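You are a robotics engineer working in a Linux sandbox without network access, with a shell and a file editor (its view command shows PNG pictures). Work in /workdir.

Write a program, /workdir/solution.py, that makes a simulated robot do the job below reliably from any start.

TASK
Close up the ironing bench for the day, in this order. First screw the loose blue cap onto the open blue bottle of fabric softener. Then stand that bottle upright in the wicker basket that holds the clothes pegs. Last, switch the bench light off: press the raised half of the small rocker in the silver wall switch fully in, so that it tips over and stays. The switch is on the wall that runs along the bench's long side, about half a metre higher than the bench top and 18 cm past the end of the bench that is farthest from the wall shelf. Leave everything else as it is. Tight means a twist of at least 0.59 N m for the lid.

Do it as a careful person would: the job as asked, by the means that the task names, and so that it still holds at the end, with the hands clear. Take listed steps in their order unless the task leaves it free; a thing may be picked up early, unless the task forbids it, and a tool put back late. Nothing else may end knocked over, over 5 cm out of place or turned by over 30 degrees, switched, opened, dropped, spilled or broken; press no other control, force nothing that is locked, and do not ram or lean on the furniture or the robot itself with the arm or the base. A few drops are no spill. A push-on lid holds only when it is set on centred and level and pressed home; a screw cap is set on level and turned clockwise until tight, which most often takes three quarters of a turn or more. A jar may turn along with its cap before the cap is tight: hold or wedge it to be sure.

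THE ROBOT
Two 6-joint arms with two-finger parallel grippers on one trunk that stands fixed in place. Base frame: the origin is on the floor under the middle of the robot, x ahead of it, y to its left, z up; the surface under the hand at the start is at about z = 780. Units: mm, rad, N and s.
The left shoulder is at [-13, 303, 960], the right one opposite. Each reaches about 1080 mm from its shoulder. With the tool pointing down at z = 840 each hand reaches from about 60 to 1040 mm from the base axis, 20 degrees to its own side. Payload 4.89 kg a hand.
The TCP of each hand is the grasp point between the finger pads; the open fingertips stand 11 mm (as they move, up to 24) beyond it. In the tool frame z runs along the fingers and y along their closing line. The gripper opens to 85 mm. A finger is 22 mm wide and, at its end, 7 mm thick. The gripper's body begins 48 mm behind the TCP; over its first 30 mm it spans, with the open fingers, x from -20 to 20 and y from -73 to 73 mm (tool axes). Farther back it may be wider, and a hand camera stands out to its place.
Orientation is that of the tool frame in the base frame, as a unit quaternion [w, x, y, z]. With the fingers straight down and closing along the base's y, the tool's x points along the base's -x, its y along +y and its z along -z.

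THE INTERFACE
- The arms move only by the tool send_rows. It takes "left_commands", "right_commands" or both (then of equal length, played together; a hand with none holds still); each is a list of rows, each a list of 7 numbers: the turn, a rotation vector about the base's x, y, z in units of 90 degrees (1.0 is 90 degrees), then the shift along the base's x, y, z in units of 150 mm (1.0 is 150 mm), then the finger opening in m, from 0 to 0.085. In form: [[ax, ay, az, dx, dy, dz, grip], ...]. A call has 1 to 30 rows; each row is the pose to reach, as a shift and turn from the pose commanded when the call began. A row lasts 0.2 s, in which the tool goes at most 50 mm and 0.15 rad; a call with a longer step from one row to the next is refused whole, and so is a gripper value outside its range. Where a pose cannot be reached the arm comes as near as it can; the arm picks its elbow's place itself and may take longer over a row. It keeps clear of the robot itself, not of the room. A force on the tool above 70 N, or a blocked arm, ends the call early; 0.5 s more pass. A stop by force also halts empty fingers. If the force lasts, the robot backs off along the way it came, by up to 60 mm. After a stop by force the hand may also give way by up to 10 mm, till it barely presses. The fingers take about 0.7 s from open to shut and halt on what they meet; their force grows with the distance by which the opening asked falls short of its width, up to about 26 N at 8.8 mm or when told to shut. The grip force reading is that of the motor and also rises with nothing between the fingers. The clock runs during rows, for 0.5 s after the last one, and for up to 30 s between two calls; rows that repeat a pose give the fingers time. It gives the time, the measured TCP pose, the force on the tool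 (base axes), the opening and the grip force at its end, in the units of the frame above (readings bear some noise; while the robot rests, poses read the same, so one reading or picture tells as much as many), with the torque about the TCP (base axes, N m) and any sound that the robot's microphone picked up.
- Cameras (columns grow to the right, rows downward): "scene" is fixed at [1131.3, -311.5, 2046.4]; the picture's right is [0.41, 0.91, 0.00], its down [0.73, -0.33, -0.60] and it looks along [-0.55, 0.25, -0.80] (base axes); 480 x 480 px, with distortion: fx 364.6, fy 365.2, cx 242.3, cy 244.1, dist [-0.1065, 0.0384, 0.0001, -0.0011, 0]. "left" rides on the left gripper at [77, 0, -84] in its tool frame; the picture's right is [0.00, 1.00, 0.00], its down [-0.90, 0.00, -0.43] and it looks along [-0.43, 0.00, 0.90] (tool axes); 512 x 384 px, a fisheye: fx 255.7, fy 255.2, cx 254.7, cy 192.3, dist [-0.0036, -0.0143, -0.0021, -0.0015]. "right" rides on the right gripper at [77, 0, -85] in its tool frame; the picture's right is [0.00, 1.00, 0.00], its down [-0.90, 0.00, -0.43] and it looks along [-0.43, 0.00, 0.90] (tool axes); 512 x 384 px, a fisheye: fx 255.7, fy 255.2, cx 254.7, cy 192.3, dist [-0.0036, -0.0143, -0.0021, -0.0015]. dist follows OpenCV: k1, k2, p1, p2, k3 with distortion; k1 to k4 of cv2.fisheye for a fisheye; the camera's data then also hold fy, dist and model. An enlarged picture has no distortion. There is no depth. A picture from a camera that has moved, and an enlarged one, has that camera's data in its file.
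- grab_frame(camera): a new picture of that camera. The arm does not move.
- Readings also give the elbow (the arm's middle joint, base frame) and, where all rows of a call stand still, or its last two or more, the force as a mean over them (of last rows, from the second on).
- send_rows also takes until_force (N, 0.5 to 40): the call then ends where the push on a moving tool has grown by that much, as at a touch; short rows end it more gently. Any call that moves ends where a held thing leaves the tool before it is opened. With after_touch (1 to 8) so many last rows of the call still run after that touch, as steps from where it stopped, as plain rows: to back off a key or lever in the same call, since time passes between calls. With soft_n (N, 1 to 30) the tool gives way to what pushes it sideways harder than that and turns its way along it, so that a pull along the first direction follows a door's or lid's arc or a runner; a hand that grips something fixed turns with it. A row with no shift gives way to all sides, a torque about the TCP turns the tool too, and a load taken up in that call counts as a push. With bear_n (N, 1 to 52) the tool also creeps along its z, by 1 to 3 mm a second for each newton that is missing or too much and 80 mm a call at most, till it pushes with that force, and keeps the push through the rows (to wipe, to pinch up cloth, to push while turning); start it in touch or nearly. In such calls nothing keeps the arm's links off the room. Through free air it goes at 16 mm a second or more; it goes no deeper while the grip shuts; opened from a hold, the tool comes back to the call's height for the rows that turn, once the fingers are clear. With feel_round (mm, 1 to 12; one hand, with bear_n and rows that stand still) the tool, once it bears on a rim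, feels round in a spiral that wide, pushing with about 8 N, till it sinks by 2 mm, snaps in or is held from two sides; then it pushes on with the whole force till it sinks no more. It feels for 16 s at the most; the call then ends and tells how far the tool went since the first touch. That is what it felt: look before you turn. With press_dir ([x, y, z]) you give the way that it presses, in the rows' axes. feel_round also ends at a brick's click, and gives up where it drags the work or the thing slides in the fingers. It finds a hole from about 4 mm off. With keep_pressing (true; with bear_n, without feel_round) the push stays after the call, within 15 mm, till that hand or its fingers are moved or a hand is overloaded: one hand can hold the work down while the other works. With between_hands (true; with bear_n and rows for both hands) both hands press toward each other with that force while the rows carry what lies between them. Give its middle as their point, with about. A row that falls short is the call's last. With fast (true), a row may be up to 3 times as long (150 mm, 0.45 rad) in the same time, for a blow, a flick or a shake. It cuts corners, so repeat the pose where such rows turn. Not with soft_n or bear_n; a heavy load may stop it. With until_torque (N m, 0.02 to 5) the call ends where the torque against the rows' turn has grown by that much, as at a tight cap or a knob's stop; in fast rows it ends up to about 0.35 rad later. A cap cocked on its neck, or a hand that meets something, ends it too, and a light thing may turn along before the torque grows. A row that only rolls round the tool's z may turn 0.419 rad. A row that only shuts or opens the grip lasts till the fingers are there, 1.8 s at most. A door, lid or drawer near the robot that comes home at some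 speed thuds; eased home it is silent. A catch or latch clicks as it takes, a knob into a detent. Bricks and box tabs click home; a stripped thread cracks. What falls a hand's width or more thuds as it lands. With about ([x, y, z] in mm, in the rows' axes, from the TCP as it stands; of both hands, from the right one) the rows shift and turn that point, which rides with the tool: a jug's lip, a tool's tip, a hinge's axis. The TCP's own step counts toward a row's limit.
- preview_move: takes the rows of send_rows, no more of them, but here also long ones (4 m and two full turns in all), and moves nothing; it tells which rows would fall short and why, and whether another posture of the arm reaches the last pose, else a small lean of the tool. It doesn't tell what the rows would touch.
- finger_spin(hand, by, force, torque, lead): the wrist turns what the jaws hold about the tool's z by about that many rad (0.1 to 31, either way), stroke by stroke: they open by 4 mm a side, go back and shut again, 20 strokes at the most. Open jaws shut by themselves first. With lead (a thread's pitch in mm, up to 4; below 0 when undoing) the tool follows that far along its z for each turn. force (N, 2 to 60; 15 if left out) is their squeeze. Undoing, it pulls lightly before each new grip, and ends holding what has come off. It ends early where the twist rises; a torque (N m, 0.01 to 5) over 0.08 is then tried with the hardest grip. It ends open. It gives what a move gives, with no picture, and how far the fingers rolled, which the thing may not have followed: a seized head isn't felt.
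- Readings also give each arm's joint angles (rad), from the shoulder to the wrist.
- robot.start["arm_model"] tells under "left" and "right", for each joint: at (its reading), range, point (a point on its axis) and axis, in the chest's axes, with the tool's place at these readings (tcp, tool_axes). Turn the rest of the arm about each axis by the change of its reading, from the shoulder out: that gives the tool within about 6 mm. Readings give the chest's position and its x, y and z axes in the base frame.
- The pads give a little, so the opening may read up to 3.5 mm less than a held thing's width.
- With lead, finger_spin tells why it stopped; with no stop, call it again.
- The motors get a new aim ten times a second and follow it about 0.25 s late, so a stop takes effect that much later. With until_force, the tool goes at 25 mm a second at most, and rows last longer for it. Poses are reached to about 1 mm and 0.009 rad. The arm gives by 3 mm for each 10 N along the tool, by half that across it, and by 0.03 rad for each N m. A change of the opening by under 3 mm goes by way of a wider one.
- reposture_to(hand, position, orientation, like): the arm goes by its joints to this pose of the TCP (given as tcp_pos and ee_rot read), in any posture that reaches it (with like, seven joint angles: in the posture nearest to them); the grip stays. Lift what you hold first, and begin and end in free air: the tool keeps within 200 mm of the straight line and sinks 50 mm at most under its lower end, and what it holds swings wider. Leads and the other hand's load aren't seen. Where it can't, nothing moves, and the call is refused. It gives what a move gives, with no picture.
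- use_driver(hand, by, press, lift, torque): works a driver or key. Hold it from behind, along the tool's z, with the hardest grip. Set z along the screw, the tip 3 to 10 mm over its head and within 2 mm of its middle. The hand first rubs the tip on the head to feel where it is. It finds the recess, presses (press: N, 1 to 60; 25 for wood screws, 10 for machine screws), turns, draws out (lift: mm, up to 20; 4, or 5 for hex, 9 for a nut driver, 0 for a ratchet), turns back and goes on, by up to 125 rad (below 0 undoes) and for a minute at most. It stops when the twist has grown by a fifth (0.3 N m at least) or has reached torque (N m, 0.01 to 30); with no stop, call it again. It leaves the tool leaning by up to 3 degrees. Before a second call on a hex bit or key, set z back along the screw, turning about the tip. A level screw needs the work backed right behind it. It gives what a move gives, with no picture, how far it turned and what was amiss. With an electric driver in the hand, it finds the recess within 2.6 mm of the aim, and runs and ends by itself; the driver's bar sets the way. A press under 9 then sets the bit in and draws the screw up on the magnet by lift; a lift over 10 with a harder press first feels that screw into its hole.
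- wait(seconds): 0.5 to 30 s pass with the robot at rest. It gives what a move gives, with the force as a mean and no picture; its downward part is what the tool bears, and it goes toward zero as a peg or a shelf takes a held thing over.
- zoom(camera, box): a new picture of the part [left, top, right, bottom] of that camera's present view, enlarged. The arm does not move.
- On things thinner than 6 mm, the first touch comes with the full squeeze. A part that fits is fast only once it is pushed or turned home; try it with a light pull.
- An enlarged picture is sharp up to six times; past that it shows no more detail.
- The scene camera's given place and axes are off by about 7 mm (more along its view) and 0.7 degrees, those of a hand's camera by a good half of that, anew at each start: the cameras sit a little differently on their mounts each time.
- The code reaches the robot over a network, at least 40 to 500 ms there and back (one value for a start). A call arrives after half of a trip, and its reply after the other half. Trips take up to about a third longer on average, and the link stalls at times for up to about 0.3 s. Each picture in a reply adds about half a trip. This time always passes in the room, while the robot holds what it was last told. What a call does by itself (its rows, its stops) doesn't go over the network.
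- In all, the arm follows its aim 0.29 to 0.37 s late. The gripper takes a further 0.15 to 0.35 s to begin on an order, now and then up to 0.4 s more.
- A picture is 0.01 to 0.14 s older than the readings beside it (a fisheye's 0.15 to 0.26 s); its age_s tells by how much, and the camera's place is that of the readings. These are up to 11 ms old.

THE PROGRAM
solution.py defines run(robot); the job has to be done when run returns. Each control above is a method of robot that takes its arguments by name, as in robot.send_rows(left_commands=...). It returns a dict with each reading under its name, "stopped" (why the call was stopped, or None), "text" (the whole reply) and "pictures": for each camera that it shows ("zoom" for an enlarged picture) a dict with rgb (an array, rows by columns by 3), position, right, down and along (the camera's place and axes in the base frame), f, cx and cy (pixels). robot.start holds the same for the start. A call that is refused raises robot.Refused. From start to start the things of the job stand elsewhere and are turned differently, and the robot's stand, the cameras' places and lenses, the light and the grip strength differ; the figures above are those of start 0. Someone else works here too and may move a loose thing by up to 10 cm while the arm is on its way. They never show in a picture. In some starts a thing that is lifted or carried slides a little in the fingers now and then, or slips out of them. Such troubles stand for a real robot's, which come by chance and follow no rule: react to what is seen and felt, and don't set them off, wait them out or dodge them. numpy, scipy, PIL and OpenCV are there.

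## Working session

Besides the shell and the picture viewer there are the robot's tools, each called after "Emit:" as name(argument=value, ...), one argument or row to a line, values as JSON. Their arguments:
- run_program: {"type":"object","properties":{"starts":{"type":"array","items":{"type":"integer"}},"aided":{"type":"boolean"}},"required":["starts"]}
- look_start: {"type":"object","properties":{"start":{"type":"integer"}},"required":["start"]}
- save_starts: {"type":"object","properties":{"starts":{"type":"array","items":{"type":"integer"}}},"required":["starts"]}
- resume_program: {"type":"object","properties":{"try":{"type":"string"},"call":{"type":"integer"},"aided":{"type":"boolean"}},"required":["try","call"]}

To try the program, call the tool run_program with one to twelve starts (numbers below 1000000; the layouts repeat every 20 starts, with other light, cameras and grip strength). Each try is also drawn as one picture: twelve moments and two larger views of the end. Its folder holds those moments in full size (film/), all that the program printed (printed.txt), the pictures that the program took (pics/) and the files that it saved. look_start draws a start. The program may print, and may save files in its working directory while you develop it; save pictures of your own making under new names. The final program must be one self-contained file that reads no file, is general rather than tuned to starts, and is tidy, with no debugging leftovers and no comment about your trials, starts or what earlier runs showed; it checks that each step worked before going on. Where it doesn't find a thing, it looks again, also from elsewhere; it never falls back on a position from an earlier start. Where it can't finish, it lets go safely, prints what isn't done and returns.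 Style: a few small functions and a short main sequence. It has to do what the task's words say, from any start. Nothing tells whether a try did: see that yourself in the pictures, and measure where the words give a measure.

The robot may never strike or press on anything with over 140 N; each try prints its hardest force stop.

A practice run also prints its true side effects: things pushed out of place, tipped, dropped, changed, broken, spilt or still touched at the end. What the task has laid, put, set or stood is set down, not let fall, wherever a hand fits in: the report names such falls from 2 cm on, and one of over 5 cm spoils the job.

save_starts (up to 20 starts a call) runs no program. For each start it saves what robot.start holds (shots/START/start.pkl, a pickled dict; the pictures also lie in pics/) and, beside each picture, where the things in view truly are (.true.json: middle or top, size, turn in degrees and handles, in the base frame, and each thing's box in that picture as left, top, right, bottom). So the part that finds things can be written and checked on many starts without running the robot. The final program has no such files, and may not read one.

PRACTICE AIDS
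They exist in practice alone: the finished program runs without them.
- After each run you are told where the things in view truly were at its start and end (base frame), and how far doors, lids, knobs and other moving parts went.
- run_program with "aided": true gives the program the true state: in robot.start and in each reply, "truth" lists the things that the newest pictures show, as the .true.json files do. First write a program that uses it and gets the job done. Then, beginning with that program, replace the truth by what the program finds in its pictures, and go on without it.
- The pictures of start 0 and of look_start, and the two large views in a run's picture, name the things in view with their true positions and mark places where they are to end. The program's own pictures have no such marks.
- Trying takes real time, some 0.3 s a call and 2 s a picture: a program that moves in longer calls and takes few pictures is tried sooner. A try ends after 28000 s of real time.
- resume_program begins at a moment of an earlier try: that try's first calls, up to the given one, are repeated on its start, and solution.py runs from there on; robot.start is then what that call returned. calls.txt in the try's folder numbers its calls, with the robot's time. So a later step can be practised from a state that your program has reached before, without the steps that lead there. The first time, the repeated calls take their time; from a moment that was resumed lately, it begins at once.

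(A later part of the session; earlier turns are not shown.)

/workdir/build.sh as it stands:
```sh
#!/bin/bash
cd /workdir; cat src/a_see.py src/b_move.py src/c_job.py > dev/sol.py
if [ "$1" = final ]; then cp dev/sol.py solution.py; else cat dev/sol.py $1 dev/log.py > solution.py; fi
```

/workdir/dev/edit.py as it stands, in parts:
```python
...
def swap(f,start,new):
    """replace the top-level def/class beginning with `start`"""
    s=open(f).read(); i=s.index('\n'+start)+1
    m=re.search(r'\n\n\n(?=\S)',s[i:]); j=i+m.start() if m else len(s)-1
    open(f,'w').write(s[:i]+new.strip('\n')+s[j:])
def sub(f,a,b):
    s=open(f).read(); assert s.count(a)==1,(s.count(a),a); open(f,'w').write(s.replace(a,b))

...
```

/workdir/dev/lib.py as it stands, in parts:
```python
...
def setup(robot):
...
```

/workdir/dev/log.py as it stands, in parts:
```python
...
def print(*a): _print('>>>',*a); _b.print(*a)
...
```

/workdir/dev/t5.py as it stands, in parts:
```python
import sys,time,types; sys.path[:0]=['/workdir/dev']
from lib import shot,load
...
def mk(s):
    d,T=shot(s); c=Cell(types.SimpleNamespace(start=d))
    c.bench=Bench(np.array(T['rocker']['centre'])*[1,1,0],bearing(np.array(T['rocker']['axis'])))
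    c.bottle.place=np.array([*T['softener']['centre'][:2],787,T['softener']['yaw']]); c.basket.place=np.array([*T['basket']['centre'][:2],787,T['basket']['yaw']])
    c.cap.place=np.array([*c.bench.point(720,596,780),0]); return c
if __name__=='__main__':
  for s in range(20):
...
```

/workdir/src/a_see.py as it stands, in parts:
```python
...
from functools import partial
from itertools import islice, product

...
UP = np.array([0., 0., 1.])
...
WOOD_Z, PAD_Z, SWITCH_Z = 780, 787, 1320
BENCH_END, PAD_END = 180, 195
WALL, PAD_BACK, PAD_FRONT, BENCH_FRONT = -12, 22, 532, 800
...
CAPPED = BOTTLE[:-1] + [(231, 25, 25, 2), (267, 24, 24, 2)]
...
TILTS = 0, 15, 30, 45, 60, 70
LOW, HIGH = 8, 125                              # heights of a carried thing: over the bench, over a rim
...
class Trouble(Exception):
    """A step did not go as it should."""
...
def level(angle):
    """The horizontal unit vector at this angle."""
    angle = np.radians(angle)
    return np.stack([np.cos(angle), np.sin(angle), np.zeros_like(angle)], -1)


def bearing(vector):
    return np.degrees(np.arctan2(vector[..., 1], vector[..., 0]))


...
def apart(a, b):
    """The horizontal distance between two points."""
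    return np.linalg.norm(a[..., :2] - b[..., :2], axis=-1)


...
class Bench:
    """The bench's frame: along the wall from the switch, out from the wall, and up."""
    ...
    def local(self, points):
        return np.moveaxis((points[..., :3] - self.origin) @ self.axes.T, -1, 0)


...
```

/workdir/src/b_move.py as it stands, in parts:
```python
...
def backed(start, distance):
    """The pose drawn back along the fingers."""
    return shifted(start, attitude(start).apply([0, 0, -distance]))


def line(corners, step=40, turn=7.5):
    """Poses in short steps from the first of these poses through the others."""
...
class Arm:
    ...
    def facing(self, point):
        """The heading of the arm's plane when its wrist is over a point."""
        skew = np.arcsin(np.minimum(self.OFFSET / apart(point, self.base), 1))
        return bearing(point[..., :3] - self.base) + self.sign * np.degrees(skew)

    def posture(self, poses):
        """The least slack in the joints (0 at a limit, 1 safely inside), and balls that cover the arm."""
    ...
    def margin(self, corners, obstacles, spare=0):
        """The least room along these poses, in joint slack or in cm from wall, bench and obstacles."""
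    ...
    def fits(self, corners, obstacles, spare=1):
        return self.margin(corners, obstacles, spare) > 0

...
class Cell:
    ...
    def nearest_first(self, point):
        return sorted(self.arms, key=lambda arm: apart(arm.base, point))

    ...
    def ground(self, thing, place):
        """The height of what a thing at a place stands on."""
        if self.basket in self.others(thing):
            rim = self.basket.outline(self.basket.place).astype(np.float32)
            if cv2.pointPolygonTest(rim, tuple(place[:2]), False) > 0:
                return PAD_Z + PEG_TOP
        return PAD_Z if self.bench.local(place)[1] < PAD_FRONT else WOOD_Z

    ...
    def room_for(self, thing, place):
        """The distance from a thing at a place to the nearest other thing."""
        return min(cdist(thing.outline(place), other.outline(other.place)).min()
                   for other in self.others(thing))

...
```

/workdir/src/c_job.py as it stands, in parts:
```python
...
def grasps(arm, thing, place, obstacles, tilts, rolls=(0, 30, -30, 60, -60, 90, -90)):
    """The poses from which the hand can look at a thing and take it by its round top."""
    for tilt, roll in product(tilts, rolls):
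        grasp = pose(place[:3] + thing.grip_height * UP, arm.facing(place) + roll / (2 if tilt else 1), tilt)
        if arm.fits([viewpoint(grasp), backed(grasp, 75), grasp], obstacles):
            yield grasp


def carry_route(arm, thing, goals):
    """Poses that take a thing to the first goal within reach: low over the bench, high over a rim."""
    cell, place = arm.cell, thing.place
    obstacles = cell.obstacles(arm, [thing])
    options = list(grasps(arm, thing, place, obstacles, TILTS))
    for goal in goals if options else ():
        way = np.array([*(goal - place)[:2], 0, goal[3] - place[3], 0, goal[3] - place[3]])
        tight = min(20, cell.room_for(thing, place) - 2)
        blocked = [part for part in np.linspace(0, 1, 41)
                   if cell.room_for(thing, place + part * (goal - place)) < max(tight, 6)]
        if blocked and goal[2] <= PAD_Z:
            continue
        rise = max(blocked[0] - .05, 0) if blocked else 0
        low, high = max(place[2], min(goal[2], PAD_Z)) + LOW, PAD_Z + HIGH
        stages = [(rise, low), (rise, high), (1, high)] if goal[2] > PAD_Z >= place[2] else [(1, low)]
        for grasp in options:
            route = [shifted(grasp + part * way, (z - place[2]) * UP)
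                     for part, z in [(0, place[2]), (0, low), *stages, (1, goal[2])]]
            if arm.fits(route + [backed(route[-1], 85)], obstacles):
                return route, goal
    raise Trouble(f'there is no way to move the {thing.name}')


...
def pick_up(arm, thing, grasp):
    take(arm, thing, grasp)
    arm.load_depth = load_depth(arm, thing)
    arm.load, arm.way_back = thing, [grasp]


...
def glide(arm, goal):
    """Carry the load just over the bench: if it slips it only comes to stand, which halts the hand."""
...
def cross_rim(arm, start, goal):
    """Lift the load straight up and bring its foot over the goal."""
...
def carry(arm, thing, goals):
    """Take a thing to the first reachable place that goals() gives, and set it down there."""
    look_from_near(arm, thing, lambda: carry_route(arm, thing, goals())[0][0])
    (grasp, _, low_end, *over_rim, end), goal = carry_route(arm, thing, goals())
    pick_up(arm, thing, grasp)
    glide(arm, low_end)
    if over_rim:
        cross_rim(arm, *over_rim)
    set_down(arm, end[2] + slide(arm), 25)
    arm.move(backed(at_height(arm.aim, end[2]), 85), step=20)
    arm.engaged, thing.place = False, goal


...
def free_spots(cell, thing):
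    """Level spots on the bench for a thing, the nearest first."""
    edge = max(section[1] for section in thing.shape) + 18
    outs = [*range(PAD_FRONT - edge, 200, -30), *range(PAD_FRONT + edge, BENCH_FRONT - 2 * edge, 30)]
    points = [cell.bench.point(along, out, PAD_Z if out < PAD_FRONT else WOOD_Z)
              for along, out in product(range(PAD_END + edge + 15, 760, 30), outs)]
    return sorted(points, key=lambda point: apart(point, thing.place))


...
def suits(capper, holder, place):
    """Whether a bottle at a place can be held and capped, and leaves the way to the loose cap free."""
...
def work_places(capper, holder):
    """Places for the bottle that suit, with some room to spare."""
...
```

```bash
cd /workdir; ls runs/022_start60 runs/022_start60/pics | head -40; cat dev/lib.py; ls shots; cat dev/t6.py
```

```text
runs/022_start60:
calls.txt
film
film.png
log.txt
pics
printed.txt
solution.py

runs/022_start60/pics:
000_left.json
000_left.png
000_right.json
000_right.png
000_scene.json
000_scene.png
006_scene.json
006_scene.png
007_zoom.json
007_zoom.png
008_zoom.json
008_zoom.png
009_zoom.json
009_zoom.png
013_zoom.json
013_zoom.png
017_scene.json
017_scene.png
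018_zoom.json
018_zoom.png
019_zoom.json
019_zoom.png
020_zoom.json
020_zoom.png
024_zoom.json
024_zoom.png
028_scene.json
028_scene.png
029_zoom.json
029_zoom.png
import numpy as np, cv2, time, json
from scipy.spatial.transform import Rotation as Rot
np.set_printoptions(precision=2,suppress=True,linewidth=160)
UP=np.array([0,0,1.])
def axes(p): return np.array([p['right'],p['down'],p['along']],float)
def project(p,X):
    v=(np.asarray(X,float)-p['position'])@axes(p).T
    k=p.get('dist',np.zeros(5)); r=np.hypot(v[...,0],v[...,1])+1e-9
    if p.get('model')=='fisheye':
        t=np.arctan2(r,v[...,2]); s=t*(1+k[0]*t**2+k[1]*t**4+k[2]*t**6+k[3]*t**8)
    else:
        t=r/v[...,2]; s=t*(1+k[0]*t**2+k[1]*t**4)
    return v[...,:2]*(s/r)[...,None]*[p['f'],p.get('fy',p['f'])]+[p['cx'],p['cy']]
def rays(p,uv):
    q=(np.asarray(uv,float)-[p['cx'],p['cy']])/[p['f'],p.get('fy',p['f'])]
    s=np.linalg.norm(q,axis=-1)+1e-9; k=p.get('dist',np.zeros(5)); t=s
    fish=p.get('model')=='fisheye'
    for _ in range(10):
        t=s/(1+k[0]*t**2+k[1]*t**4+(k[2]*t**6+k[3]*t**8 if fish else 0))
    if not fish: t=np.arctan(t)
    return np.concatenate([q*(np.sin(t)/s)[...,None],np.cos(t)[...,None]],-1)@axes(p)
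def on_z(p,uv,z):
    d=rays(p,uv); return p['position']+d*((z-p['position'][2])/d[...,2])[...,None]
def load(f):
    f=f.replace('.png','')
    p={k:(np.array(v) if isinstance(v,list) else v) for k,v in json.load(open(f+'.json')).items()}
    p['rgb']=cv2.imread(f+'.png')[:,:,::-1].copy(); return p
def aim(az,tilt=0,roll=0):
    return Rot.from_euler('ZYZ',[az,180-tilt,roll],degrees=True)
class Arm:
    def __init__(s,robot,side,st):
        s.r=robot; s.side=side; s.st=st; s.grip=85. if st['last'][side+'_grasp_force']<3 else 0.
    def get(s,k): return np.array(s.st['last'][s.side+'_'+k])
    @property
    def pos(s): return s.get('tcp_pos')
    @property
    def rot(s): return Rot.from_quat(s.get('ee_rot'),scalar_first=True)
    def show(s,tag=''):
        r=s.st['last']
        ex=[l for l in r['text'].split('\n') if not l.startswith(('left_','right_','chest','time','left joints','right joints','stopped in'))]
        print(tag,r['time'],s.side,s.pos,'F',s.get('contact_force'),'T',s.get('wrist_torque'),'w',s.get('grip_width'),s.get('grasp_force'),'eul',s.rot.as_euler('ZYX',degrees=True),str(r['stopped'])[:75],ex)
    def rows(s,rows,**kw):
        r=s.r.send_rows(**{s.side+'_commands':[[float(x) for x in w] for w in rows]},**kw); s.st['last']=r; s.show(); return r
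    def go(s,pos=None,rot=None,grip=None,step=40,hold=2,turn=None,astep=.14,**kw):
        if grip is not None: s.grip=grip
        d=np.zeros(3) if pos is None else np.array(pos,float)-s.pos
        w=np.zeros(3) if rot is None else (rot*s.rot.inv()).as_rotvec()
        if turn is not None: w=np.array(turn,float)
        n=int(max(np.linalg.norm(d)/step,np.linalg.norm(w)/astep))+1
        ts=list(np.arange(1,n+1)/n)+[1]*hold; t0=0
        while ts:
            c,ts=ts[:30],ts[30:]
            r=s.rows([[*(w*(t-t0)/(np.pi/2)),*(d*(t-t0)/150),s.grip/1000] for t in c],**kw); t0=c[-1]
            if r['stopped']: break
        return r
    def cam(s):
        p=dict(s.st['cams'][s.side]); R=s.rot
        for k in('right','down','along'): p[k]=R.apply(p[k])
        p['position']=s.pos+R.apply(p['position']); return p
    def zoom(s,X,rad):
        return zoom(s.r,s.side,s.cam(),X,rad)
def zoom(robot,name,p,X,rad):
    u,v=project(p,X); h=p['f']*rad/np.linalg.norm(np.array(X)-p['position'])
    W,H=(480,480) if name=='scene' else (512,384)
    return robot.zoom(camera=name,box=[int(max(0,u-h)),int(max(0,v-h)),int(min(W,u+h)),int(min(H,v+h))])['pictures']['zoom']
def setup(robot):
    st={'last':robot.start,'cams':{}}
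    A=[Arm(robot,n,st) for n in('left','right')]
    for a in A:
        if a.side in robot.start['pictures']:
            p=dict(robot.start['pictures'][a.side]); R=a.rot.inv()
            for k in('right','down','along'): p[k]=R.apply(p[k])
            p['position']=R.apply(p['position']-a.pos)
        else: p=dict(position=np.array([77,0,-84.]),right=np.array([0,1.,0]),down=np.array([-.9026,0,-.4305]),along=np.array([-.4305,0,.9026]),f=255.7,fy=255.2,cx=255,cy=192,dist=np.array([-.0036,-.0143,-.0021,-.0015]),model='fisheye')
        st['cams'][a.side]=p
    return A
def truth(robot,cam='right'):
    for t in robot.grab_frame(camera=cam).get('truth',[]):
        if t['name'] in('lid','fabric softener'): print('   ',t['name'],t['centre'],t['yaw'],t['tilt'],t['foot_top_z'],{k:v for k,v in t.items() if k not in('name','centre','yaw','tilt','foot_top_z','size')})
def shot(s):
    import pickle
    d=pickle.load(open(f'/workdir/shots/{s}/start.pkl','rb')); T={}
    for c in ('scene','left','right'):
        for t in json.load(open(f'/workdir/shots/{s}/pics/000_{c}.true.json'))['things']: T[t['name'].split()[-1]]=t
    return d,T
0
1
10
11
12
13
14
15
16
17
18
19
2
20
21
22
23
24
25
26
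27
28
29
3
30
31
32
33
34
35
36
37
38
39
4
5
6
7
8
9
from t5 import *
for s in range(40):
    c=mk(s); a=c.arms[0]; a.opening=0; b=c.bench; t=time.time()
    m=[round(x.margin([x.aim],c.obstacles(x)),1) for x in c.arms]
    for x in c.arms: x.aim=x.home
    m+=[round(x.margin([x.aim],c.obstacles(x)),1) for x in c.arms]
    v=list(islice(switch_views(a),2)); p=pressing_pose(a,b.point(0,0,1360)); p0=shifted(p,35*b.axes[1]); ob=c.obstacles(a)
    print(s,*m,len(v),p,'%.1f'%(time.time()-t),[int(a.fits(w,ob,0)) for w in ([a.home,v[0]],v,[v[1],p0],[p0,v[0]],[v[1],a.home])])
```

View /workdir/runs/022_start60/pics/006_scene.png

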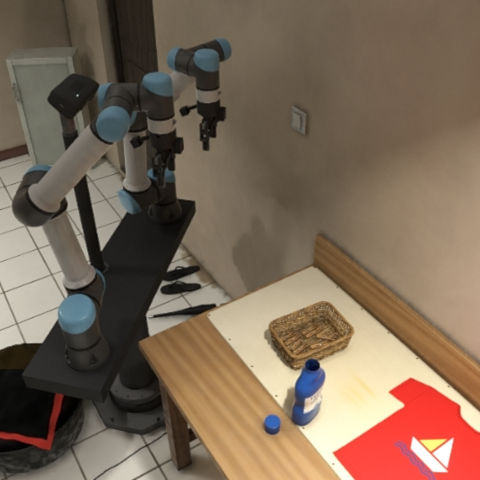

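Emit:
save_starts(
  starts=[60],
)

```text
shots/60: start.pkl, pics/000_scene.true.json, pics/000_right.true.json, pics/000_left.true.json
```

```bash
cd /workdir; cat dev/edit.py; cp -r src src_ctx3; cat > /tmp/e1.py <<'EOF'
import sys; sys.path[:0]=['/workdir/dev']
from edit import *
f='/workdir/src/c_job.py'
swap(f,'def carry_route','''def tracks(cell, thing, goal):
    """Lists of places that lead a thing to a goal: low over the bench and round other things, high over a rim."""
    place = thing.place
    needed = np.clip(cell.room_for(thing, place) - 2, 6, 20)
    low, high = max(place[2], min(goal[2], PAD_Z)) + LOW, PAD_Z + HIGH
    for bend in (0,) if goal[2] > PAD_Z else (0, 50, -50, 100, -100):
        corner = (place + goal) / 2 + [*bend * level(bearing(goal - place) + 90), 0]
        steps = [*np.linspace(place, corner, 20), *np.linspace(corner, goal, 20)]
        free = list(takewhile(lambda step: cell.room_for(thing, step) > needed, steps))
        if goal[2] > PAD_Z >= place[2]:
            before_rim = [place, place, *free][-2]
            stages = [(before_rim, low), (before_rim, high), (goal, high)]
        elif goal[2] > PAD_Z or len(free) == len(steps) and 100 < cell.bench.local(corner)[1] < BENCH_FRONT - 70:
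            stages = [(corner, low), (goal, low)][bend == 0:]
        else:
            continue
        yield np.array([place, *([x, y, z, yaw] for (x, y, _, yaw), z in [(place, low), *stages]), goal])


def carry_route(arm, thing, goals):
    """The poses that take a thing to the first goal within reach, and that goal."""
    cell, place = arm.cell, thing.place
    obstacles = cell.obstacles(arm, [thing])
    options = list(grasps(arm, thing, place, obstacles, TILTS))
    for goal in goals if options else ():
        for track, grasp in product(tracks(cell, thing, goal), options):
            route = [grasp + [x, y, z, turn, 0, turn] for x, y, z, turn in track - place]
            if arm.fits(route + [backed(route[-1], 85)], obstacles):
                return route, goal
    raise Trouble(f'there is no way to move the {thing.name}')
''')
sub(f,'''    (grasp, _, low_end, *over_rim, end), goal = carry_route(arm, thing, goals())
    pick_up(arm, thing, grasp)
    glide(arm, low_end)
    if over_rim:
        cross_rim(arm, *over_rim)
''','''    (grasp, raised, *corners, end), goal = carry_route(arm, thing, goals())
    pick_up(arm, thing, grasp)
    while corners and corners[0][2] == raised[2]:
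        glide(arm, corners.pop(0))
    if corners:
        cross_rim(arm, *corners)
''')
sub('/workdir/src/a_see.py','from itertools import islice, product','from itertools import islice, product, takewhile')
EOF
python /tmp/e1.py; ./build.sh; cat > dev/t7.py <<'EOF'
from t5 import *
import multiprocessing as mp
def one(a):
    s,seed,mv=a
    rg=np.random.default_rng(seed*100+s)
    c=mk(s)
    for x in c.arms: x.aim=x.home
    for t in c.things:
        t.place=t.place+[*rg.normal(0,7,2),0,rg.normal(0,5)*(t is not c.cap)]
    c.bench=Bench(c.bench.origin+[*rg.normal(0,6,2),0],c.bench.angle+rg.normal(0,.7))
    tag=''
    if mv:
        t=c.things[rg.integers(3)]; p0=t.place
        for _ in range(100):
            p=p0+[*rg.uniform(40,100)*level(rg.uniform(0,360)),rg.normal(0,15)*(t is not c.cap)]
            al,out,_=c.bench.local(p); e=max(x[1] for x in t.shape)
            if c.room_for(t,p)>15 and abs(out-PAD_FRONT)>e*.7 and out>PAD_BACK+e and al>PAD_END+e and (out<PAD_FRONT)==(c.bench.local(p0)[1]<PAD_FRONT): break
        else: p=p0
        t.place=p; tag=f'{t.name} {(p-p0)}'
    cp,h=c.nearest_first(c.cap.place); t0=time.process_time(); o=''; st='stage'
    desc=f'b{c.bench.local(c.bottle.place)[:2]} c{c.bench.local(c.cap.place)[:2]} k{c.bench.local(c.basket.place)[:2]}'
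    try:
        if not suits(cp,h,c.bottle.place):
            r,g=carry_route(cp,c.bottle,work_places(cp,h)); o+=f'stage {apart(g,c.bottle.place):.0f} n{len(r)} '; c.bottle.place=g
        st='cap'; cap=c.cap
        def ug(place): return next(grasps(cp, cap, place, c.obstacles(cp, [cap]), [0], (90, 60, 30, 0, 120, -30, -60, -90, 150, -120)), None)
        if ug(cap.place) is None:
            r,g=carry_route(cp,cap,(np.array([*point, 0]) for point in free_spots(c, cap) if all(ug(point + spare * level(cp.facing(point))) is not None for spare in (35, 0, -25)))); o+=f'cap {apart(g,cap.place):.0f} n{len(r)} '
        c.things.remove(c.cap); st='basket'; c.bottle.shape=CAPPED; c.bottle.grip_height=238
        r,g=carry_route(c.nearest_first(c.basket.place)[0],c.bottle,[np.array([*c.basket.place[:3]+18*UP,c.bottle.place[3]+d]) for d in range(-45,46,15)])
        ok=True
    except Trouble as e: o+=f' TROUBLE {st} '+str(e); ok=False
    return ok,time.process_time()-t0,f'{s} {seed} {cp.side} {tag} {desc} {o}'
if __name__=='__main__':
    mv=int(sys.argv[1]); n=int(sys.argv[2])
    with mp.Pool() as P: R=P.map(one,[(s,k,mv) for s in [*range(40),60] for k in range(n)],1)
    print(sum(r[0] for r in R),len(R),'tmax %.1f'%max(r[1] for r in R),'bent',sum('n5' in r[2] for r in R))
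    for r in R:
        if not r[0]: print('%.1f'%r[1],r[2])
EOF
nproc; cd dev; time OMP_NUM_THREADS=1 python t7.py 0 8
```

```text
import re
def swap(f,start,new):
    """replace the top-level def/class beginning with `start`"""
    s=open(f).read(); i=s.index('\n'+start)+1
    m=re.search(r'\n\n\n(?=\S)',s[i:]); j=i+m.start() if m else len(s)-1
    open(f,'w').write(s[:i]+new.strip('\n')+s[j:])
def sub(f,a,b):
    s=open(f).read(); assert s.count(a)==1,(s.count(a),a); open(f,'w').write(s.replace(a,b))

def method(f,name,new):
    s=open(f).read(); i=s.index('\n    def '+name+'(')+1
    m=re.search(r'\n\n(?=    def |\n)',s[i:]); j=i+m.start() if m else len(s)-1
    open(f,'w').write(s[:i]+new.strip('\n')+s[j:])
2
323 328 tmax 7.7 bent 57
7.7 0 0 right  b[741. 473.] c[724. 577.] k[530. 292.]  TROUBLE stage there is no way to move the bottle
7.3 0 6 right  b[734. 485.] c[710. 590.] k[530. 308.]  TROUBLE stage there is no way to move the bottle
5.3 20 2 right  b[739. 490.] c[723. 590.] k[515. 295.]  TROUBLE stage there is no way to move the bottle
5.5 20 7 right  b[741. 491.] c[723. 587.] k[524. 307.]  TROUBLE stage there is no way to move the bottle
5.3 60 0 right  b[731. 496.] c[714. 590.] k[521. 318.]  TROUBLE stage there is no way to move the bottle
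real	1m15.760s
user	2m24.267s
sys	0m3.792s
```

```bash
cd /workdir/dev; cat > t8.py <<'EOF'
from t5 import *
for s,seed in [(0,0),(0,6),(20,2),(20,7),(60,0),(0,1),(20,1)]:
    rg=np.random.default_rng(seed*100+s)
    c=mk(s)
    for x in c.arms: x.aim=x.home
    for t in c.things:
        t.place=t.place+[*rg.normal(0,7,2),0,rg.normal(0,5)*(t is not c.cap)]
    c.bench=Bench(c.bench.origin+[*rg.normal(0,6,2),0],c.bench.angle+rg.normal(0,.7))
    cp,h=c.nearest_first(c.cap.place)
    W=list(work_places(cp,h)); ob=c.obstacles(cp,[c.bottle])
    G=list(grasps(cp,c.bottle,c.bottle.place,ob,TILTS))
    print(s,seed,'bases',c.bench.local(cp.base)[:2],c.bench.local(h.base)[:2],len(W),'grasps',[g[3:5] for g in G], 'room %.0f'%c.room_for(c.bottle,c.bottle.place))
    for w in W[:8]:
        T=list(tracks(c,c.bottle,w))
        m=[max(cp.margin([g + [x, y, z, turn, 0, turn] for x, y, z, turn in t - c.bottle.place],ob,1) for g in G) for t in T]
        print('   ',c.bench.local(w)[:2],'turn %.0f'%(w[3]-c.bottle.place[3]),['%.1f'%x for x in m])
EOF
python t8.py
```

```text
0 0 bases [161. 962.] [-432.  367.] 199 grasps [array([-75.,   0.]), array([75.,  0.]), array([-105.,    0.]), array([-15.,  15.]), array([-0., 15.]), array([-30.,  15.]), array([15., 15.]), array([-45.,  15.]), array([30., 15.]), array([-60.,  15.]), array([-15.,  30.]), array([-0., 30.]), array([-30.,  30.]), array([15., 30.]), array([-45.,  30.]), array([30., 30.]), array([-60.,  30.]), array([-15.,  45.]), array([-0., 45.]), array([-30.,  45.]), array([15., 45.]), array([-45.,  45.]), array([30., 45.]), array([-60.,  45.]), array([-15.,  60.]), array([-0., 60.]), array([-30.,  60.]), array([15., 60.]), array([-45.,  60.]), array([30., 60.]), array([15., 70.]), array([-45.,  70.])] room 29
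    [524. 338.] turn 47 []
    [524. 338.] turn 59 []
    [524. 338.] turn 71 []
    [524. 338.] turn 83 []
    [524. 338.] turn -85 []
    [524. 308.] turn -84 []
    [494. 606.] turn 30 []
    [494. 606.] turn 42 []
0 6 bases [157. 971.] [-436.  377.] 183 grasps [array([-75.,   0.]), array([75.,  0.]), array([-105.,    0.]), array([-15.,  15.]), array([-0., 15.]), array([-30.,  15.]), array([15., 15.]), array([-45.,  15.]), array([30., 15.]), array([-60.,  15.]), array([-15.,  30.]), array([-0., 30.]), array([-30.,  30.]), array([15., 30.]), array([-45.,  30.]), array([30., 30.]), array([-60.,  30.]), array([-15.,  45.]), array([-0., 45.]), array([-30.,  45.]), array([15., 45.]), array([-45.,  45.]), array([30., 45.]), array([-60.,  45.]), array([-15.,  60.]), array([-0., 60.]), array([-30.,  60.]), array([15., 60.]), array([-45.,  60.]), array([30., 60.]), array([15., 70.]), array([-45.,  70.])] room 30
    [524. 368.] turn 64 []
    [524. 338.] turn 54 []
    [524. 338.] turn 66 []
    [524. 338.] turn -78 []
    [524. 338.] turn 78 []
    [524. 338.] turn -90 []
    [494. 606.] turn 38 []
    [494. 606.] turn 50 []
20 2 bases [159. 974.] [-434.  379.] 164 grasps [array([-75.,   0.]), array([75.,  0.]), array([-105.,    0.]), array([-15.,  15.]), array([-0., 15.]), array([-30.,  15.]), array([15., 15.]), array([-45.,  15.]), array([30., 15.]), array([-60.,  15.]), array([-15.,  30.]), array([-0., 30.]), array([-30.,  30.]), array([15., 30.]), array([-45.,  30.]), array([30., 30.]), array([-60.,  30.]), array([-15.,  45.]), array([-0., 45.]), array([-30.,  45.]), array([15., 45.]), array([-45.,  45.]), array([30., 45.]), array([-60.,  45.]), array([-15.,  60.]), array([-0., 60.]), array([-30.,  60.]), array([15., 60.]), array([-45.,  60.]), array([30., 60.]), array([15.,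 70.]), array([-45.,  70.])] room 24
    [494. 606.] turn 33 []
    [494. 606.] turn 45 []
    [494. 606.] turn 57 []
    [494. 606.] turn 69 []
    [494. 606.] turn 81 []
    [494. 636.] turn 31 []
    [494. 636.] turn 43 []
    [494. 636.] turn 55 []
20 7 bases [164. 973.] [-435.  384.] 176 grasps [array([-76.,   0.]), array([74.,  0.]), array([-106.,    0.]), array([-16.,  15.]), array([-1., 15.]), array([-31.,  15.]), array([14., 15.]), array([-46.,  15.]), array([29., 15.]), array([-61.,  15.]), array([-16.,  30.]), array([-1., 30.]), array([-31.,  30.]), array([14., 30.]), array([-46.,  30.]), array([29., 30.]), array([-61.,  30.]), array([-16.,  45.]), array([-1., 45.]), array([-31.,  45.]), array([14., 45.]), array([-46.,  45.]), array([29., 45.]), array([-61.,  45.]), array([-16.,  60.]), array([-1., 60.]), array([-31.,  60.]), array([14., 60.]), array([-46.,  60.]), array([29., 60.]), array([14., 70.]), array([-46.,  70.])] room 20
    [524. 338.] turn -82 []
    [524. 338.] turn 86 []
    [494. 606.] turn 33 []
    [494. 606.] turn 45 []
    [494. 606.] turn 57 []
    [494. 606.] turn 69 []
    [494. 606.] turn 81 []
    [524. 308.] turn 51 []
60 0 bases [155. 976.] [-438.  381.] 179 grasps [array([-75.,   0.]), array([75.,  0.]), array([-105.,    0.]), array([-15.,  15.]), array([-0., 15.]), array([-30.,  15.]), array([15., 15.]), array([-45.,  15.]), array([30., 15.]), array([-60.,  15.]), array([-15.,  30.]), array([-0., 30.]), array([-30.,  30.]), array([15., 30.]), array([-45.,  30.]), array([30., 30.]), array([-60.,  30.]), array([-15.,  45.]), array([-0., 45.]), array([-30.,  45.]), array([15., 45.]), array([-45.,  45.]), array([30., 45.]), array([-60.,  45.]), array([-15.,  60.]), array([-0., 60.]), array([-30.,  60.]), array([15., 60.]), array([-45.,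  60.]), array([30., 60.]), array([15., 70.]), array([-45.,  70.])] room 19
    [524. 368.] turn 45 []
    [524. 368.] turn 57 []
    [524. 368.] turn 69 []
    [524. 368.] turn 81 []
    [524. 368.] turn -87 []
    [524. 338.] turn 47 []
    [524. 338.] turn 59 []
    [524. 338.] turn 71 []
0 1 bases [171. 982.] [-427.  393.] 201 grasps [array([-75.,   0.]), array([75.,  0.]), array([-105.,    0.]), array([-15.,  15.]), array([ 0., 15.]), array([-30.,  15.]), array([15., 15.]), array([-45.,  15.]), array([30., 15.]), array([-60.,  15.]), array([-15.,  30.]), array([ 0., 30.]), array([-30.,  30.]), array([15., 30.]), array([-45.,  30.]), array([30., 30.]), array([-60.,  30.]), array([-15.,  45.]), array([ 0., 45.]), array([-30.,  45.]), array([15., 45.]), array([-45.,  45.]), array([30., 45.]), array([-60.,  45.]), array([-15.,  60.]), array([ 0., 60.]), array([-30.,  60.]), array([15., 60.]), array([-45.,  60.]), array([30., 60.]), array([15., 70.]), array([-45.,  70.])] room 27
    [494. 606.] turn 31 []
    [494. 606.] turn 43 []
    [494. 606.] turn 55 []
    [494. 606.] turn 67 []
    [494. 606.] turn 79 []
    [494. 636.] turn 29 ['8.8']
    [494. 636.] turn 41 ['8.8']
    [494. 636.] turn 53 ['8.8']
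20 1 bases [142. 970.] [-443.  367.] 137 grasps [array([-75.,   0.]), array([75.,  0.]), array([-105.,    0.]), array([-15.,  15.]), array([ 0., 15.]), array([-30.,  15.]), array([15., 15.]), array([-45.,  15.]), array([30., 15.]), array([-60.,  15.]), array([-15.,  30.]), array([ 0., 30.]), array([-30.,  30.]), array([15., 30.]), array([-45.,  30.]), array([30., 30.]), array([-60.,  30.]), array([-15.,  45.]), array([ 0., 45.]), array([-30.,  45.]), array([15., 45.]), array([-45.,  45.]), array([30., 45.]), array([-60.,  45.]), array([-15.,  60.]), array([ 0., 60.]), array([-30.,  60.]), array([15., 60.]), array([-45.,  60.]), array([30., 60.]), array([15., 70.]), array([-45.,  70.])] room 36
    [494. 338.] turn 50 []
    [494. 338.] turn 62 []
    [494. 338.] turn 74 []
    [494. 338.] turn -82 []
    [494. 338.] turn 86 []
    [464. 606.] turn 34 []
    [464. 606.] turn 46 []
    [464. 606.] turn 58 []
```

```bash
cd /workdir; cat > /tmp/e2.py <<'EOF'
import sys; sys.path[:0]=['/workdir/dev']
from edit import *
f='/workdir/src/c_job.py'
swap(f,'def tracks','''def free_part(cell, thing, corners):
    """The steps along these places that keep a thing clear of the others, and whether that is all of them."""
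    needed = np.clip(cell.room_for(thing, thing.place) - 4, 6, 20)
    steps = np.linspace(corners[:-1], corners[1:], 30, axis=1).reshape(-1, 4)
    free = list(takewhile(lambda step: cell.room_for(thing, step) > needed, steps))
    return free, len(free) == len(steps)


def tracks(cell, thing, goal):
    """Ways for a thing to a goal, as (place, height): low and round other things, but high over a rim."""
    place = thing.place
    low, high = max(place[2], min(goal[2], PAD_Z)) + LOW, PAD_Z + HIGH
    if goal[2] > PAD_Z >= place[2]:
        before_rim = [place, place, *free_part(cell, thing, [place, goal])[0]][-2]
        yield [(place, low), (before_rim, low), (before_rim, high), (goal, high)]
    elif goal[2] > PAD_Z or free_part(cell, thing, [place, goal])[1]:
        yield [(place, low), (goal, low)]
    else:
        aside = np.array([*level(bearing(goal - place) + 90), 0])
        for bend, part in product((30, -30, 60, -60, 100, -100), (.25, .5, 0)):
            corner = place + part * (goal - place) + bend * aside
            if cell.bench.local(corner)[1] < BENCH_FRONT - 70 and free_part(cell, thing, [place, corner, goal])[1]:
                yield [(place, low), (corner, low), (goal, low)]
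''')
swap(f,'def carry_route','''def carry_route(arm, thing, goals):
    """The poses that take a thing to the first goal within reach, and that goal."""
    cell, place = arm.cell, thing.place
    obstacles = cell.obstacles(arm, [thing])
    options = list(grasps(arm, thing, place, obstacles, TILTS))
    for goal in goals if options else ():
        for track, grasp in product(tracks(cell, thing, goal), options):
            changes = [place, *([x, y, z, yaw] for (x, y, _, yaw), z in track), goal] - place
            route = [grasp + [x, y, z, turn, 0, turn] for x, y, z, turn in changes]
            if arm.fits(route + [backed(route[-1], 85)], obstacles):
                return route, goal
    raise Trouble(f'there is no way to move the {thing.name}')
''')
sub(f,'''    return sorted(points, key=lambda point: apart(point, thing.place))
''','''    points = [point for point in points if cell.ground(thing, point) <= PAD_Z]
    return sorted(points, key=lambda point: apart(point, thing.place))
''')
EOF
python /tmp/e2.py; ./build.sh; cd dev; time OMP_NUM_THREADS=1 python t7.py 0 8;  time OMP_NUM_THREADS=1 python t7.py 1 12
```

```text
328 328 tmax 2.2 bent 63
473 492 tmax 19.5 bent 48
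18.6 0 0 right basket [ -5. -42.   0. -11.] b[741. 473.] c[724. 577.] k[555. 325.]  TROUBLE stage there is no way to move the bottle
19.5 0 3 right cap [-61.  74.   0.   0.] b[744. 474.] c[628. 585.] k[525. 289.]  TROUBLE stage there is no way to move the bottle
17.5 0 11 right cap [-11.  39.   0.   0.] b[729. 491.] c[680. 591.] k[533. 315.]  TROUBLE stage there is no way to move the bottle
0.0 10 6 right cap [-19. -76.   0.   0.] b[759. 467.] c[701. 673.] k[667. 246.]  TROUBLE stage there is no way to move the bottle
11.5 10 10 left basket [-35. -93.   0.  25.] b[735. 456.] c[733. 571.] k[622. 326.] stage 259 n4  TROUBLE cap there is no way to move the cap
5.6 12 5 right cap [ 74. -62.   0.   0.] b[754. 466.] c[802. 663.] k[643. 209.] stage 310 n4  TROUBLE cap there is no way to move the cap
0.0 12 9 right cap [ 29. -66.   0.   0.] b[751. 441.] c[740. 663.] k[619. 197.]  TROUBLE stage there is no way to move the bottle
6.2 19 0 right cap [-17. -75.   0.   0.] b[727. 469.] c[700. 675.] k[506. 274.] stage 286 n4  TROUBLE cap there is no way to move the cap
10.1 19 2 left cap [46. 15.  0.  0.] b[727. 470.] c[763. 565.] k[537. 279.] stage 220 n5  TROUBLE cap there is no way to move the cap
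8.4 19 4 left basket [ 12. -41.   0.  -6.] b[725. 486.] c[702. 596.] k[528. 324.] stage 250 n5  TROUBLE cap there is no way to move the cap
9.2 19 5 left basket [ 82. -26.   0. -19.] b[743. 471.] c[733. 596.] k[598. 306.] stage 274 n5  TROUBLE cap there is no way to move the cap
8.7 19 6 left cap [ 41. -19.   0.   0.] b[719. 505.] c[757. 635.] k[506. 292.] stage 235 n4  TROUBLE cap there is no way to move the cap
8.9 32 2 left basket [-43. -64.   0.  44.] b[756. 470.] c[714. 585.] k[583. 288.] stage 285 n5  TROUBLE cap there is no way to move the cap
0.0 32 11 right cap [ 28. -83.   0.   0.] b[737. 452.] c[739. 678.] k[616. 207.]  TROUBLE stage there is no way to move the bottle
9.6 39 1 left cap [79. -9.  0.  0.] b[728. 495.] c[797. 630.] k[508. 285.] stage 259 n4  TROUBLE cap there is no way to move the cap
9.2 39 4 left basket [ 55. -25.   0. -15.] b[731. 456.] c[731. 581.] k[580. 296.] stage 275 n5  TROUBLE cap there is no way to move the cap
11.4 39 6 left cap [ 63. -36.   0.   0.] b[736. 458.] c[786. 627.] k[519. 278.] stage 258 n4  TROUBLE cap there is no way to move the cap
10.3 60 0 right basket [-69. -52.   0.  11.] b[731. 496.] c[714. 590.] k[509. 404.]  TROUBLE stage there is no way to move the bottle
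14.6 60 7 right cap [-22.  45.   0.   0.] b[735. 484.] c[666. 585.] k[515. 304.]  TROUBLE stage there is no way to move the bottle
real	0m57.313s
user	1m51.167s
sys	0m1.789s

real	2m51.512s
user	5m25.330s
sys	0m4.288s
```

```bash
cd /workdir/dev; cat > t8.py <<'EOF'
from t5 import *
import t7, inspect
src=inspect.getsource(t7.one).split("    cp,h=")[0].replace('def one','def setup')+'    return c\n'
exec(src)
for s,seed in [(10,10),(12,5),(19,0),(19,2),(19,4),(19,6),(32,2),(39,1)]:
    c=setup((s,seed,1)); cp,h=c.nearest_first(c.cap.place)
    r,g=carry_route(cp,c.bottle,work_places(cp,h)); c.bottle.place=g; cap=c.cap
    def ug(place): return next(grasps(cp, cap, place, c.obstacles(cp, [cap]), [0], (90, 60, 30, 0, 120, -30, -60, -90, 150, -120)), None)
    W=[np.array([*point, 0]) for point in free_spots(c, cap) if all(ug(point + spare * level(cp.facing(point))) is not None for spare in (35, 0, -25))]
    ob=c.obstacles(cp,[cap]); G=list(grasps(cp,cap,cap.place,ob,TILTS))
    print(s,seed,cp.side,'bases',c.bench.local(cp.base)[:2],c.bench.local(h.base)[:2],'cap',c.bench.local(cap.place)[:2],'bottle',c.bench.local(g)[:2],'basket',c.bench.local(c.basket.place)[:2],len(W),'grasps',[g[3:5].round().tolist() for g in G])
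    n=0
    for w in W:
        T=list(tracks(c,cap,w))
        if T:
            n+=1
            if n<4: print('   ',c.bench.local(w)[:2],len(T))
    print('   ',n,'with tracks; first',[c.bench.local(w)[:2].round().tolist() for w in W[:6]])
EOF
python t8.py
```

```text
10 10 left bases [-117.  246.] [-100. 1086.] cap [733. 571.] bottle [524. 606.] basket [622. 326.] 84 grasps [[-29.0, 15.0], [-44.0, 15.0], [-59.0, 15.0], [-29.0, 30.0]]
    [703. 459.] 1
    [463. 489.] 1
    [433. 489.] 1
    41 with tracks; first [[703.0, 459.0], [463.0, 489.0], [433.0, 489.0], [433.0, 459.0], [433.0, 429.0], [403.0, 489.0]]
12 5 right bases [-112. 1081.] [-116.  241.] cap [802. 663.] bottle [494. 636.] basket [643. 209.] 44 grasps [[17.0, 30.0], [32.0, 30.0]]
    [643. 695.] 1
    [373. 429.] 1
    [343. 489.] 1
    28 with tracks; first [[643.0, 695.0], [373.0, 575.0], [343.0, 635.0], [343.0, 695.0], [343.0, 575.0], [373.0, 429.0]]
19 0 right bases [-130. 1080.] [-124.  240.] cap [700. 675.] bottle [494. 636.] basket [506. 274.] 34 grasps [[18.0, 15.0], [33.0, 15.0], [48.0, 15.0], [63.0, 15.0], [33.0, 30.0], [48.0, 30.0], [63.0, 30.0]]
    [313. 575.] 1
    [343. 489.] 7
    [343. 459.] 9
    19 with tracks; first [[343.0, 695.0], [343.0, 575.0], [313.0, 665.0], [313.0, 695.0], [313.0, 635.0], [313.0, 605.0]]
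19 2 left bases [-120.  237.] [-117. 1077.] cap [763. 565.] bottle [554. 606.] basket [537. 279.] 78 grasps [[-27.0, 15.0], [-42.0, 15.0], [-57.0, 15.0], [-27.0, 30.0], [-42.0, 30.0], [-57.0, 30.0]]
    [673. 489.] 1
    [673. 459.] 1
    [643. 489.] 1
    61 with tracks; first [[673.0, 489.0], [673.0, 459.0], [643.0, 489.0], [703.0, 429.0], [643.0, 459.0], [673.0, 429.0]]
19 4 left bases [-121.  240.] [-134. 1080.] cap [702. 596.] bottle [524. 636.] basket [528. 324.] 62 grasps [[-29.0, 15.0], [-44.0, 15.0], [-59.0, 15.0], [-29.0, 30.0], [-44.0, 30.0], [-59.0, 30.0]]
    [673. 489.] 1
    [703. 429.] 1
    [673. 429.] 1
    35 with tracks; first [[673.0, 489.0], [703.0, 429.0], [673.0, 429.0], [703.0, 399.0], [703.0, 279.0], [403.0, 489.0]]
19 6 left bases [-132.  243.] [-150. 1083.] cap [757. 635.] bottle [524. 636.] basket [506. 292.] 72 grasps [[-45.0, 30.0], [-60.0, 30.0]]
    [673. 489.] 1
    [643. 489.] 1
    [673. 459.] 1
    48 with tracks; first [[673.0, 489.0], [643.0, 489.0], [673.0, 459.0], [613.0, 489.0], [643.0, 459.0], [673.0, 429.0]]
32 2 left bases [-117.  245.] [-122. 1085.] cap [714. 585.] bottle [524. 636.] basket [583. 288.] 82 grasps [[-28.0, 15.0], [-43.0, 15.0], [-58.0, 15.0], [-13.0, 30.0], [-28.0, 30.0], [-43.0, 30.0], [-58.0, 30.0]]
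    [673. 489.] 1
    [643. 489.] 1
    [703. 459.] 1
    71 with tracks; first [[673.0, 489.0], [643.0, 489.0], [703.0, 459.0], [673.0, 459.0], [613.0, 489.0], [703.0, 429.0]]
39 1 left bases [-121.  254.] [-121. 1094.] cap [797. 630.] bottle [494. 606.] basket [508. 285.] 68 grasps [[-30.0, 30.0], [-45.0, 30.0]]
    [673. 489.] 1
    [703. 459.] 1
    [643. 489.] 1
    49 with tracks; first [[673.0, 489.0], [703.0, 459.0], [643.0, 489.0], [673.0, 459.0], [703.0, 429.0], [643.0, 459.0]]
```

```bash
cd /workdir/dev; cat >> t8.py <<'EOF'
    for w in [w for w in W if next(tracks(c,cap,w),None)][:2]:
        track=next(tracks(c,cap,w)); place=cap.place
        for grasp in G[:4]:
            changes = [place, *([x, y, z, yaw] for (x, y, _, yaw), z in track), w] - place
            route = [grasp + [x, y, z, turn, 0, turn] for x, y, z, turn in changes]; route.append(backed(route[-1],85))
            P=line([route[0],*route],25,10); sl,b=cp.posture(P)
            D=cdist(b.reshape(-1,4)[:,:3],ob[:,:3])-b.reshape(-1,4)[:,3:]-ob[:,3]; i,j=np.unravel_index(D.argmin(),D.shape)
            print('       ',grasp[3:5],'slack %.1f'%sl,'gap %.0f'%D.min(),'pose',i//b.shape[1],len(P),'ball',i%b.shape[1],'ob',c.bench.local(ob[j]))
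EOF
python t8.py | grep -v first | cut -c1-150 | head -60
```

```text
10 10 left bases [-117.  246.] [-100. 1086.] cap [733. 571.] bottle [524. 606.] basket [622. 326.] 84 grasps [[-29.0, 15.0], [-44.0, 15.0], [-59.0, 15
    [703. 459.] 1
    [463. 489.] 1
    [433. 489.] 1
        [-29.  15.] slack 5.2 gap -26 pose 5 12 ball 18 ob [626. 437. 871.]
        [-44.  15.] slack 4.9 gap -23 pose 4 12 ball 18 ob [639. 428. 871.]
        [-59.  15.] slack 4.2 gap -24 pose 4 12 ball 18 ob [663. 412. 871.]
        [-29.  30.] slack 9.5 gap -36 pose 4 12 ball 18 ob [612. 446. 871.]
        [-29.  15.] slack 5.2 gap -24 pose 7 19 ball 20 ob [555. 570. 873.]
        [-44.  15.] slack 4.9 gap -24 pose 9 19 ball 19 ob [579. 465. 871.]
        [-59.  15.] slack 4.2 gap -25 pose 7 19 ball 18 ob [544. 443. 871.]
        [-29.  30.] slack 5.5 gap -30 pose 9 19 ball 19 ob [552. 454. 871.]
12 5 right bases [-112. 1081.] [-116.  241.] cap [802. 663.] bottle [494. 636.] basket [643. 209.] 44 grasps [[17.0, 30.0], [32.0, 30.0]]
    [643. 695.] 1
    [373. 429.] 1
    [343. 489.] 1
        [17. 30.] slack 1.4 gap -11 pose 13 14 ball 19 ob [541. 666. 920.]
        [32. 30.] slack 1.5 gap -6 pose 12 14 ball 19 ob [541. 666. 920.]
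        [17. 30.] slack 1.4 gap -60 pose 9 27 ball 17 ob [ 500.  613. 1047.]
        [32. 30.] slack 1.5 gap -66 pose 11 27 ball 17 ob [ 485.  614. 1047.]
19 0 right bases [-130. 1080.] [-124.  240.] cap [700. 675.] bottle [494. 636.] basket [506. 274.] 34 grasps [[18.0, 15.0], [33.0, 15.0], [48.0, 15.0]
    [313. 575.] 1
    [343. 489.] 7
    [343. 459.] 9
        [18. 15.] slack 4.1 gap -53 pose 5 25 ball 13 ob [ 488.  660. 1011.]
        [33. 15.] slack 4.1 gap -50 pose 6 25 ball 13 ob [ 475.  652. 1011.]
        [48. 15.] slack 3.8 gap -53 pose 8 25 ball 17 ob [ 513.  621. 1047.]
        [63. 15.] slack 3.1 gap -50 pose 9 25 ball 17 ob [ 513.  621. 1047.]
        [18. 15.] slack 4.0 gap -50 pose 8 25 ball 17 ob [ 500.  613. 1047.]
        [33. 15.] slack 4.1 gap -54 pose 8 25 ball 17 ob [ 513.  621. 1047.]
        [48. 15.] slack 3.8 gap -55 pose 9 25 ball 17 ob [ 513.  621. 1047.]
        [63. 15.] slack 3.1 gap -55 pose 10 25 ball 17 ob [ 500.  613. 1047.]
19 2 left bases [-120.  237.] [-117. 1077.] cap [763. 565.] bottle [554. 606.] basket [537. 279.] 78 grasps [[-27.0, 15.0], [-42.0, 15.0], [-57.0, 15.
    [673. 489.] 1
    [673. 459.] 1
    [643. 489.] 1
        [-27.  15.] slack 2.5 gap -17 pose 7 12 ball 18 ob [578. 419. 871.]
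        [-42.  15.] slack 2.2 gap -31 pose 7 12 ball 18 ob [593. 418. 871.]
        [-57.  15.] slack 1.5 gap -26 pose 7 12 ball 18 ob [604. 408. 871.]
        [-27.  30.] slack 6.9 gap -30 pose 8 12 ball 18 ob [565. 417. 871.]
        [-27.  15.] slack 2.5 gap -32 pose 8 13 ball 18 ob [593. 418. 871.]
        [-42.  15.] slack 2.2 gap -30 pose 8 13 ball 18 ob [611. 390. 871.]
        [-57.  15.] slack 1.5 gap -32 pose 8 13 ball 18 ob [615. 371. 871.]
        [-27.  30.] slack 6.9 gap -35 pose 6 13 ball 18 ob [593. 418. 871.]
19 4 left bases [-121.  240.] [-134. 1080.] cap [702. 596.] bottle [524. 636.] basket [528. 324.] 62 grasps [[-29.0, 15.0], [-44.0, 15.0], [-59.0, 15.
    [673. 489.] 1
    [703. 429.] 1
    [673. 429.] 1
        [-29.  15.] slack 6.3 gap -27 pose 7 12 ball 18 ob [598. 452. 871.]
        [-44.  15.] slack 6.0 gap -32 pose 7 12 ball 18 ob [608. 415. 871.]
        [-59.  15.] slack 5.4 gap -27 pose 7 12 ball 18 ob [611. 399. 871.]
        [-29.  30.] slack 9.2 gap -34 pose 5 12 ball 18 ob [587. 463. 871.]
        [-29.  15.] slack 6.3 gap -33 pose 9 14 ball 18 ob [614. 383. 871.]
        [-44.  15.] slack 6.0 gap -26 pose 9 14 ball 18 ob [619. 355. 871.]
        [-59.  15.] slack 5.4 gap -11 pose 9 14 ball 18 ob [622. 342. 871.]
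        [-29.  30.] slack 9.7 gap -37 pose 7 14 ball 18 ob [611. 399. 871.]
19 6 left bases [-132.  243.] [-150. 1083.] cap [757. 635.] bottle [524. 636.] basket [506. 292.] 72 grasps [[-45.0, 30.0], [-60.0, 30.0]]
    [673. 489.] 1
    [643. 489.] 1
    [673. 459.] 1
```

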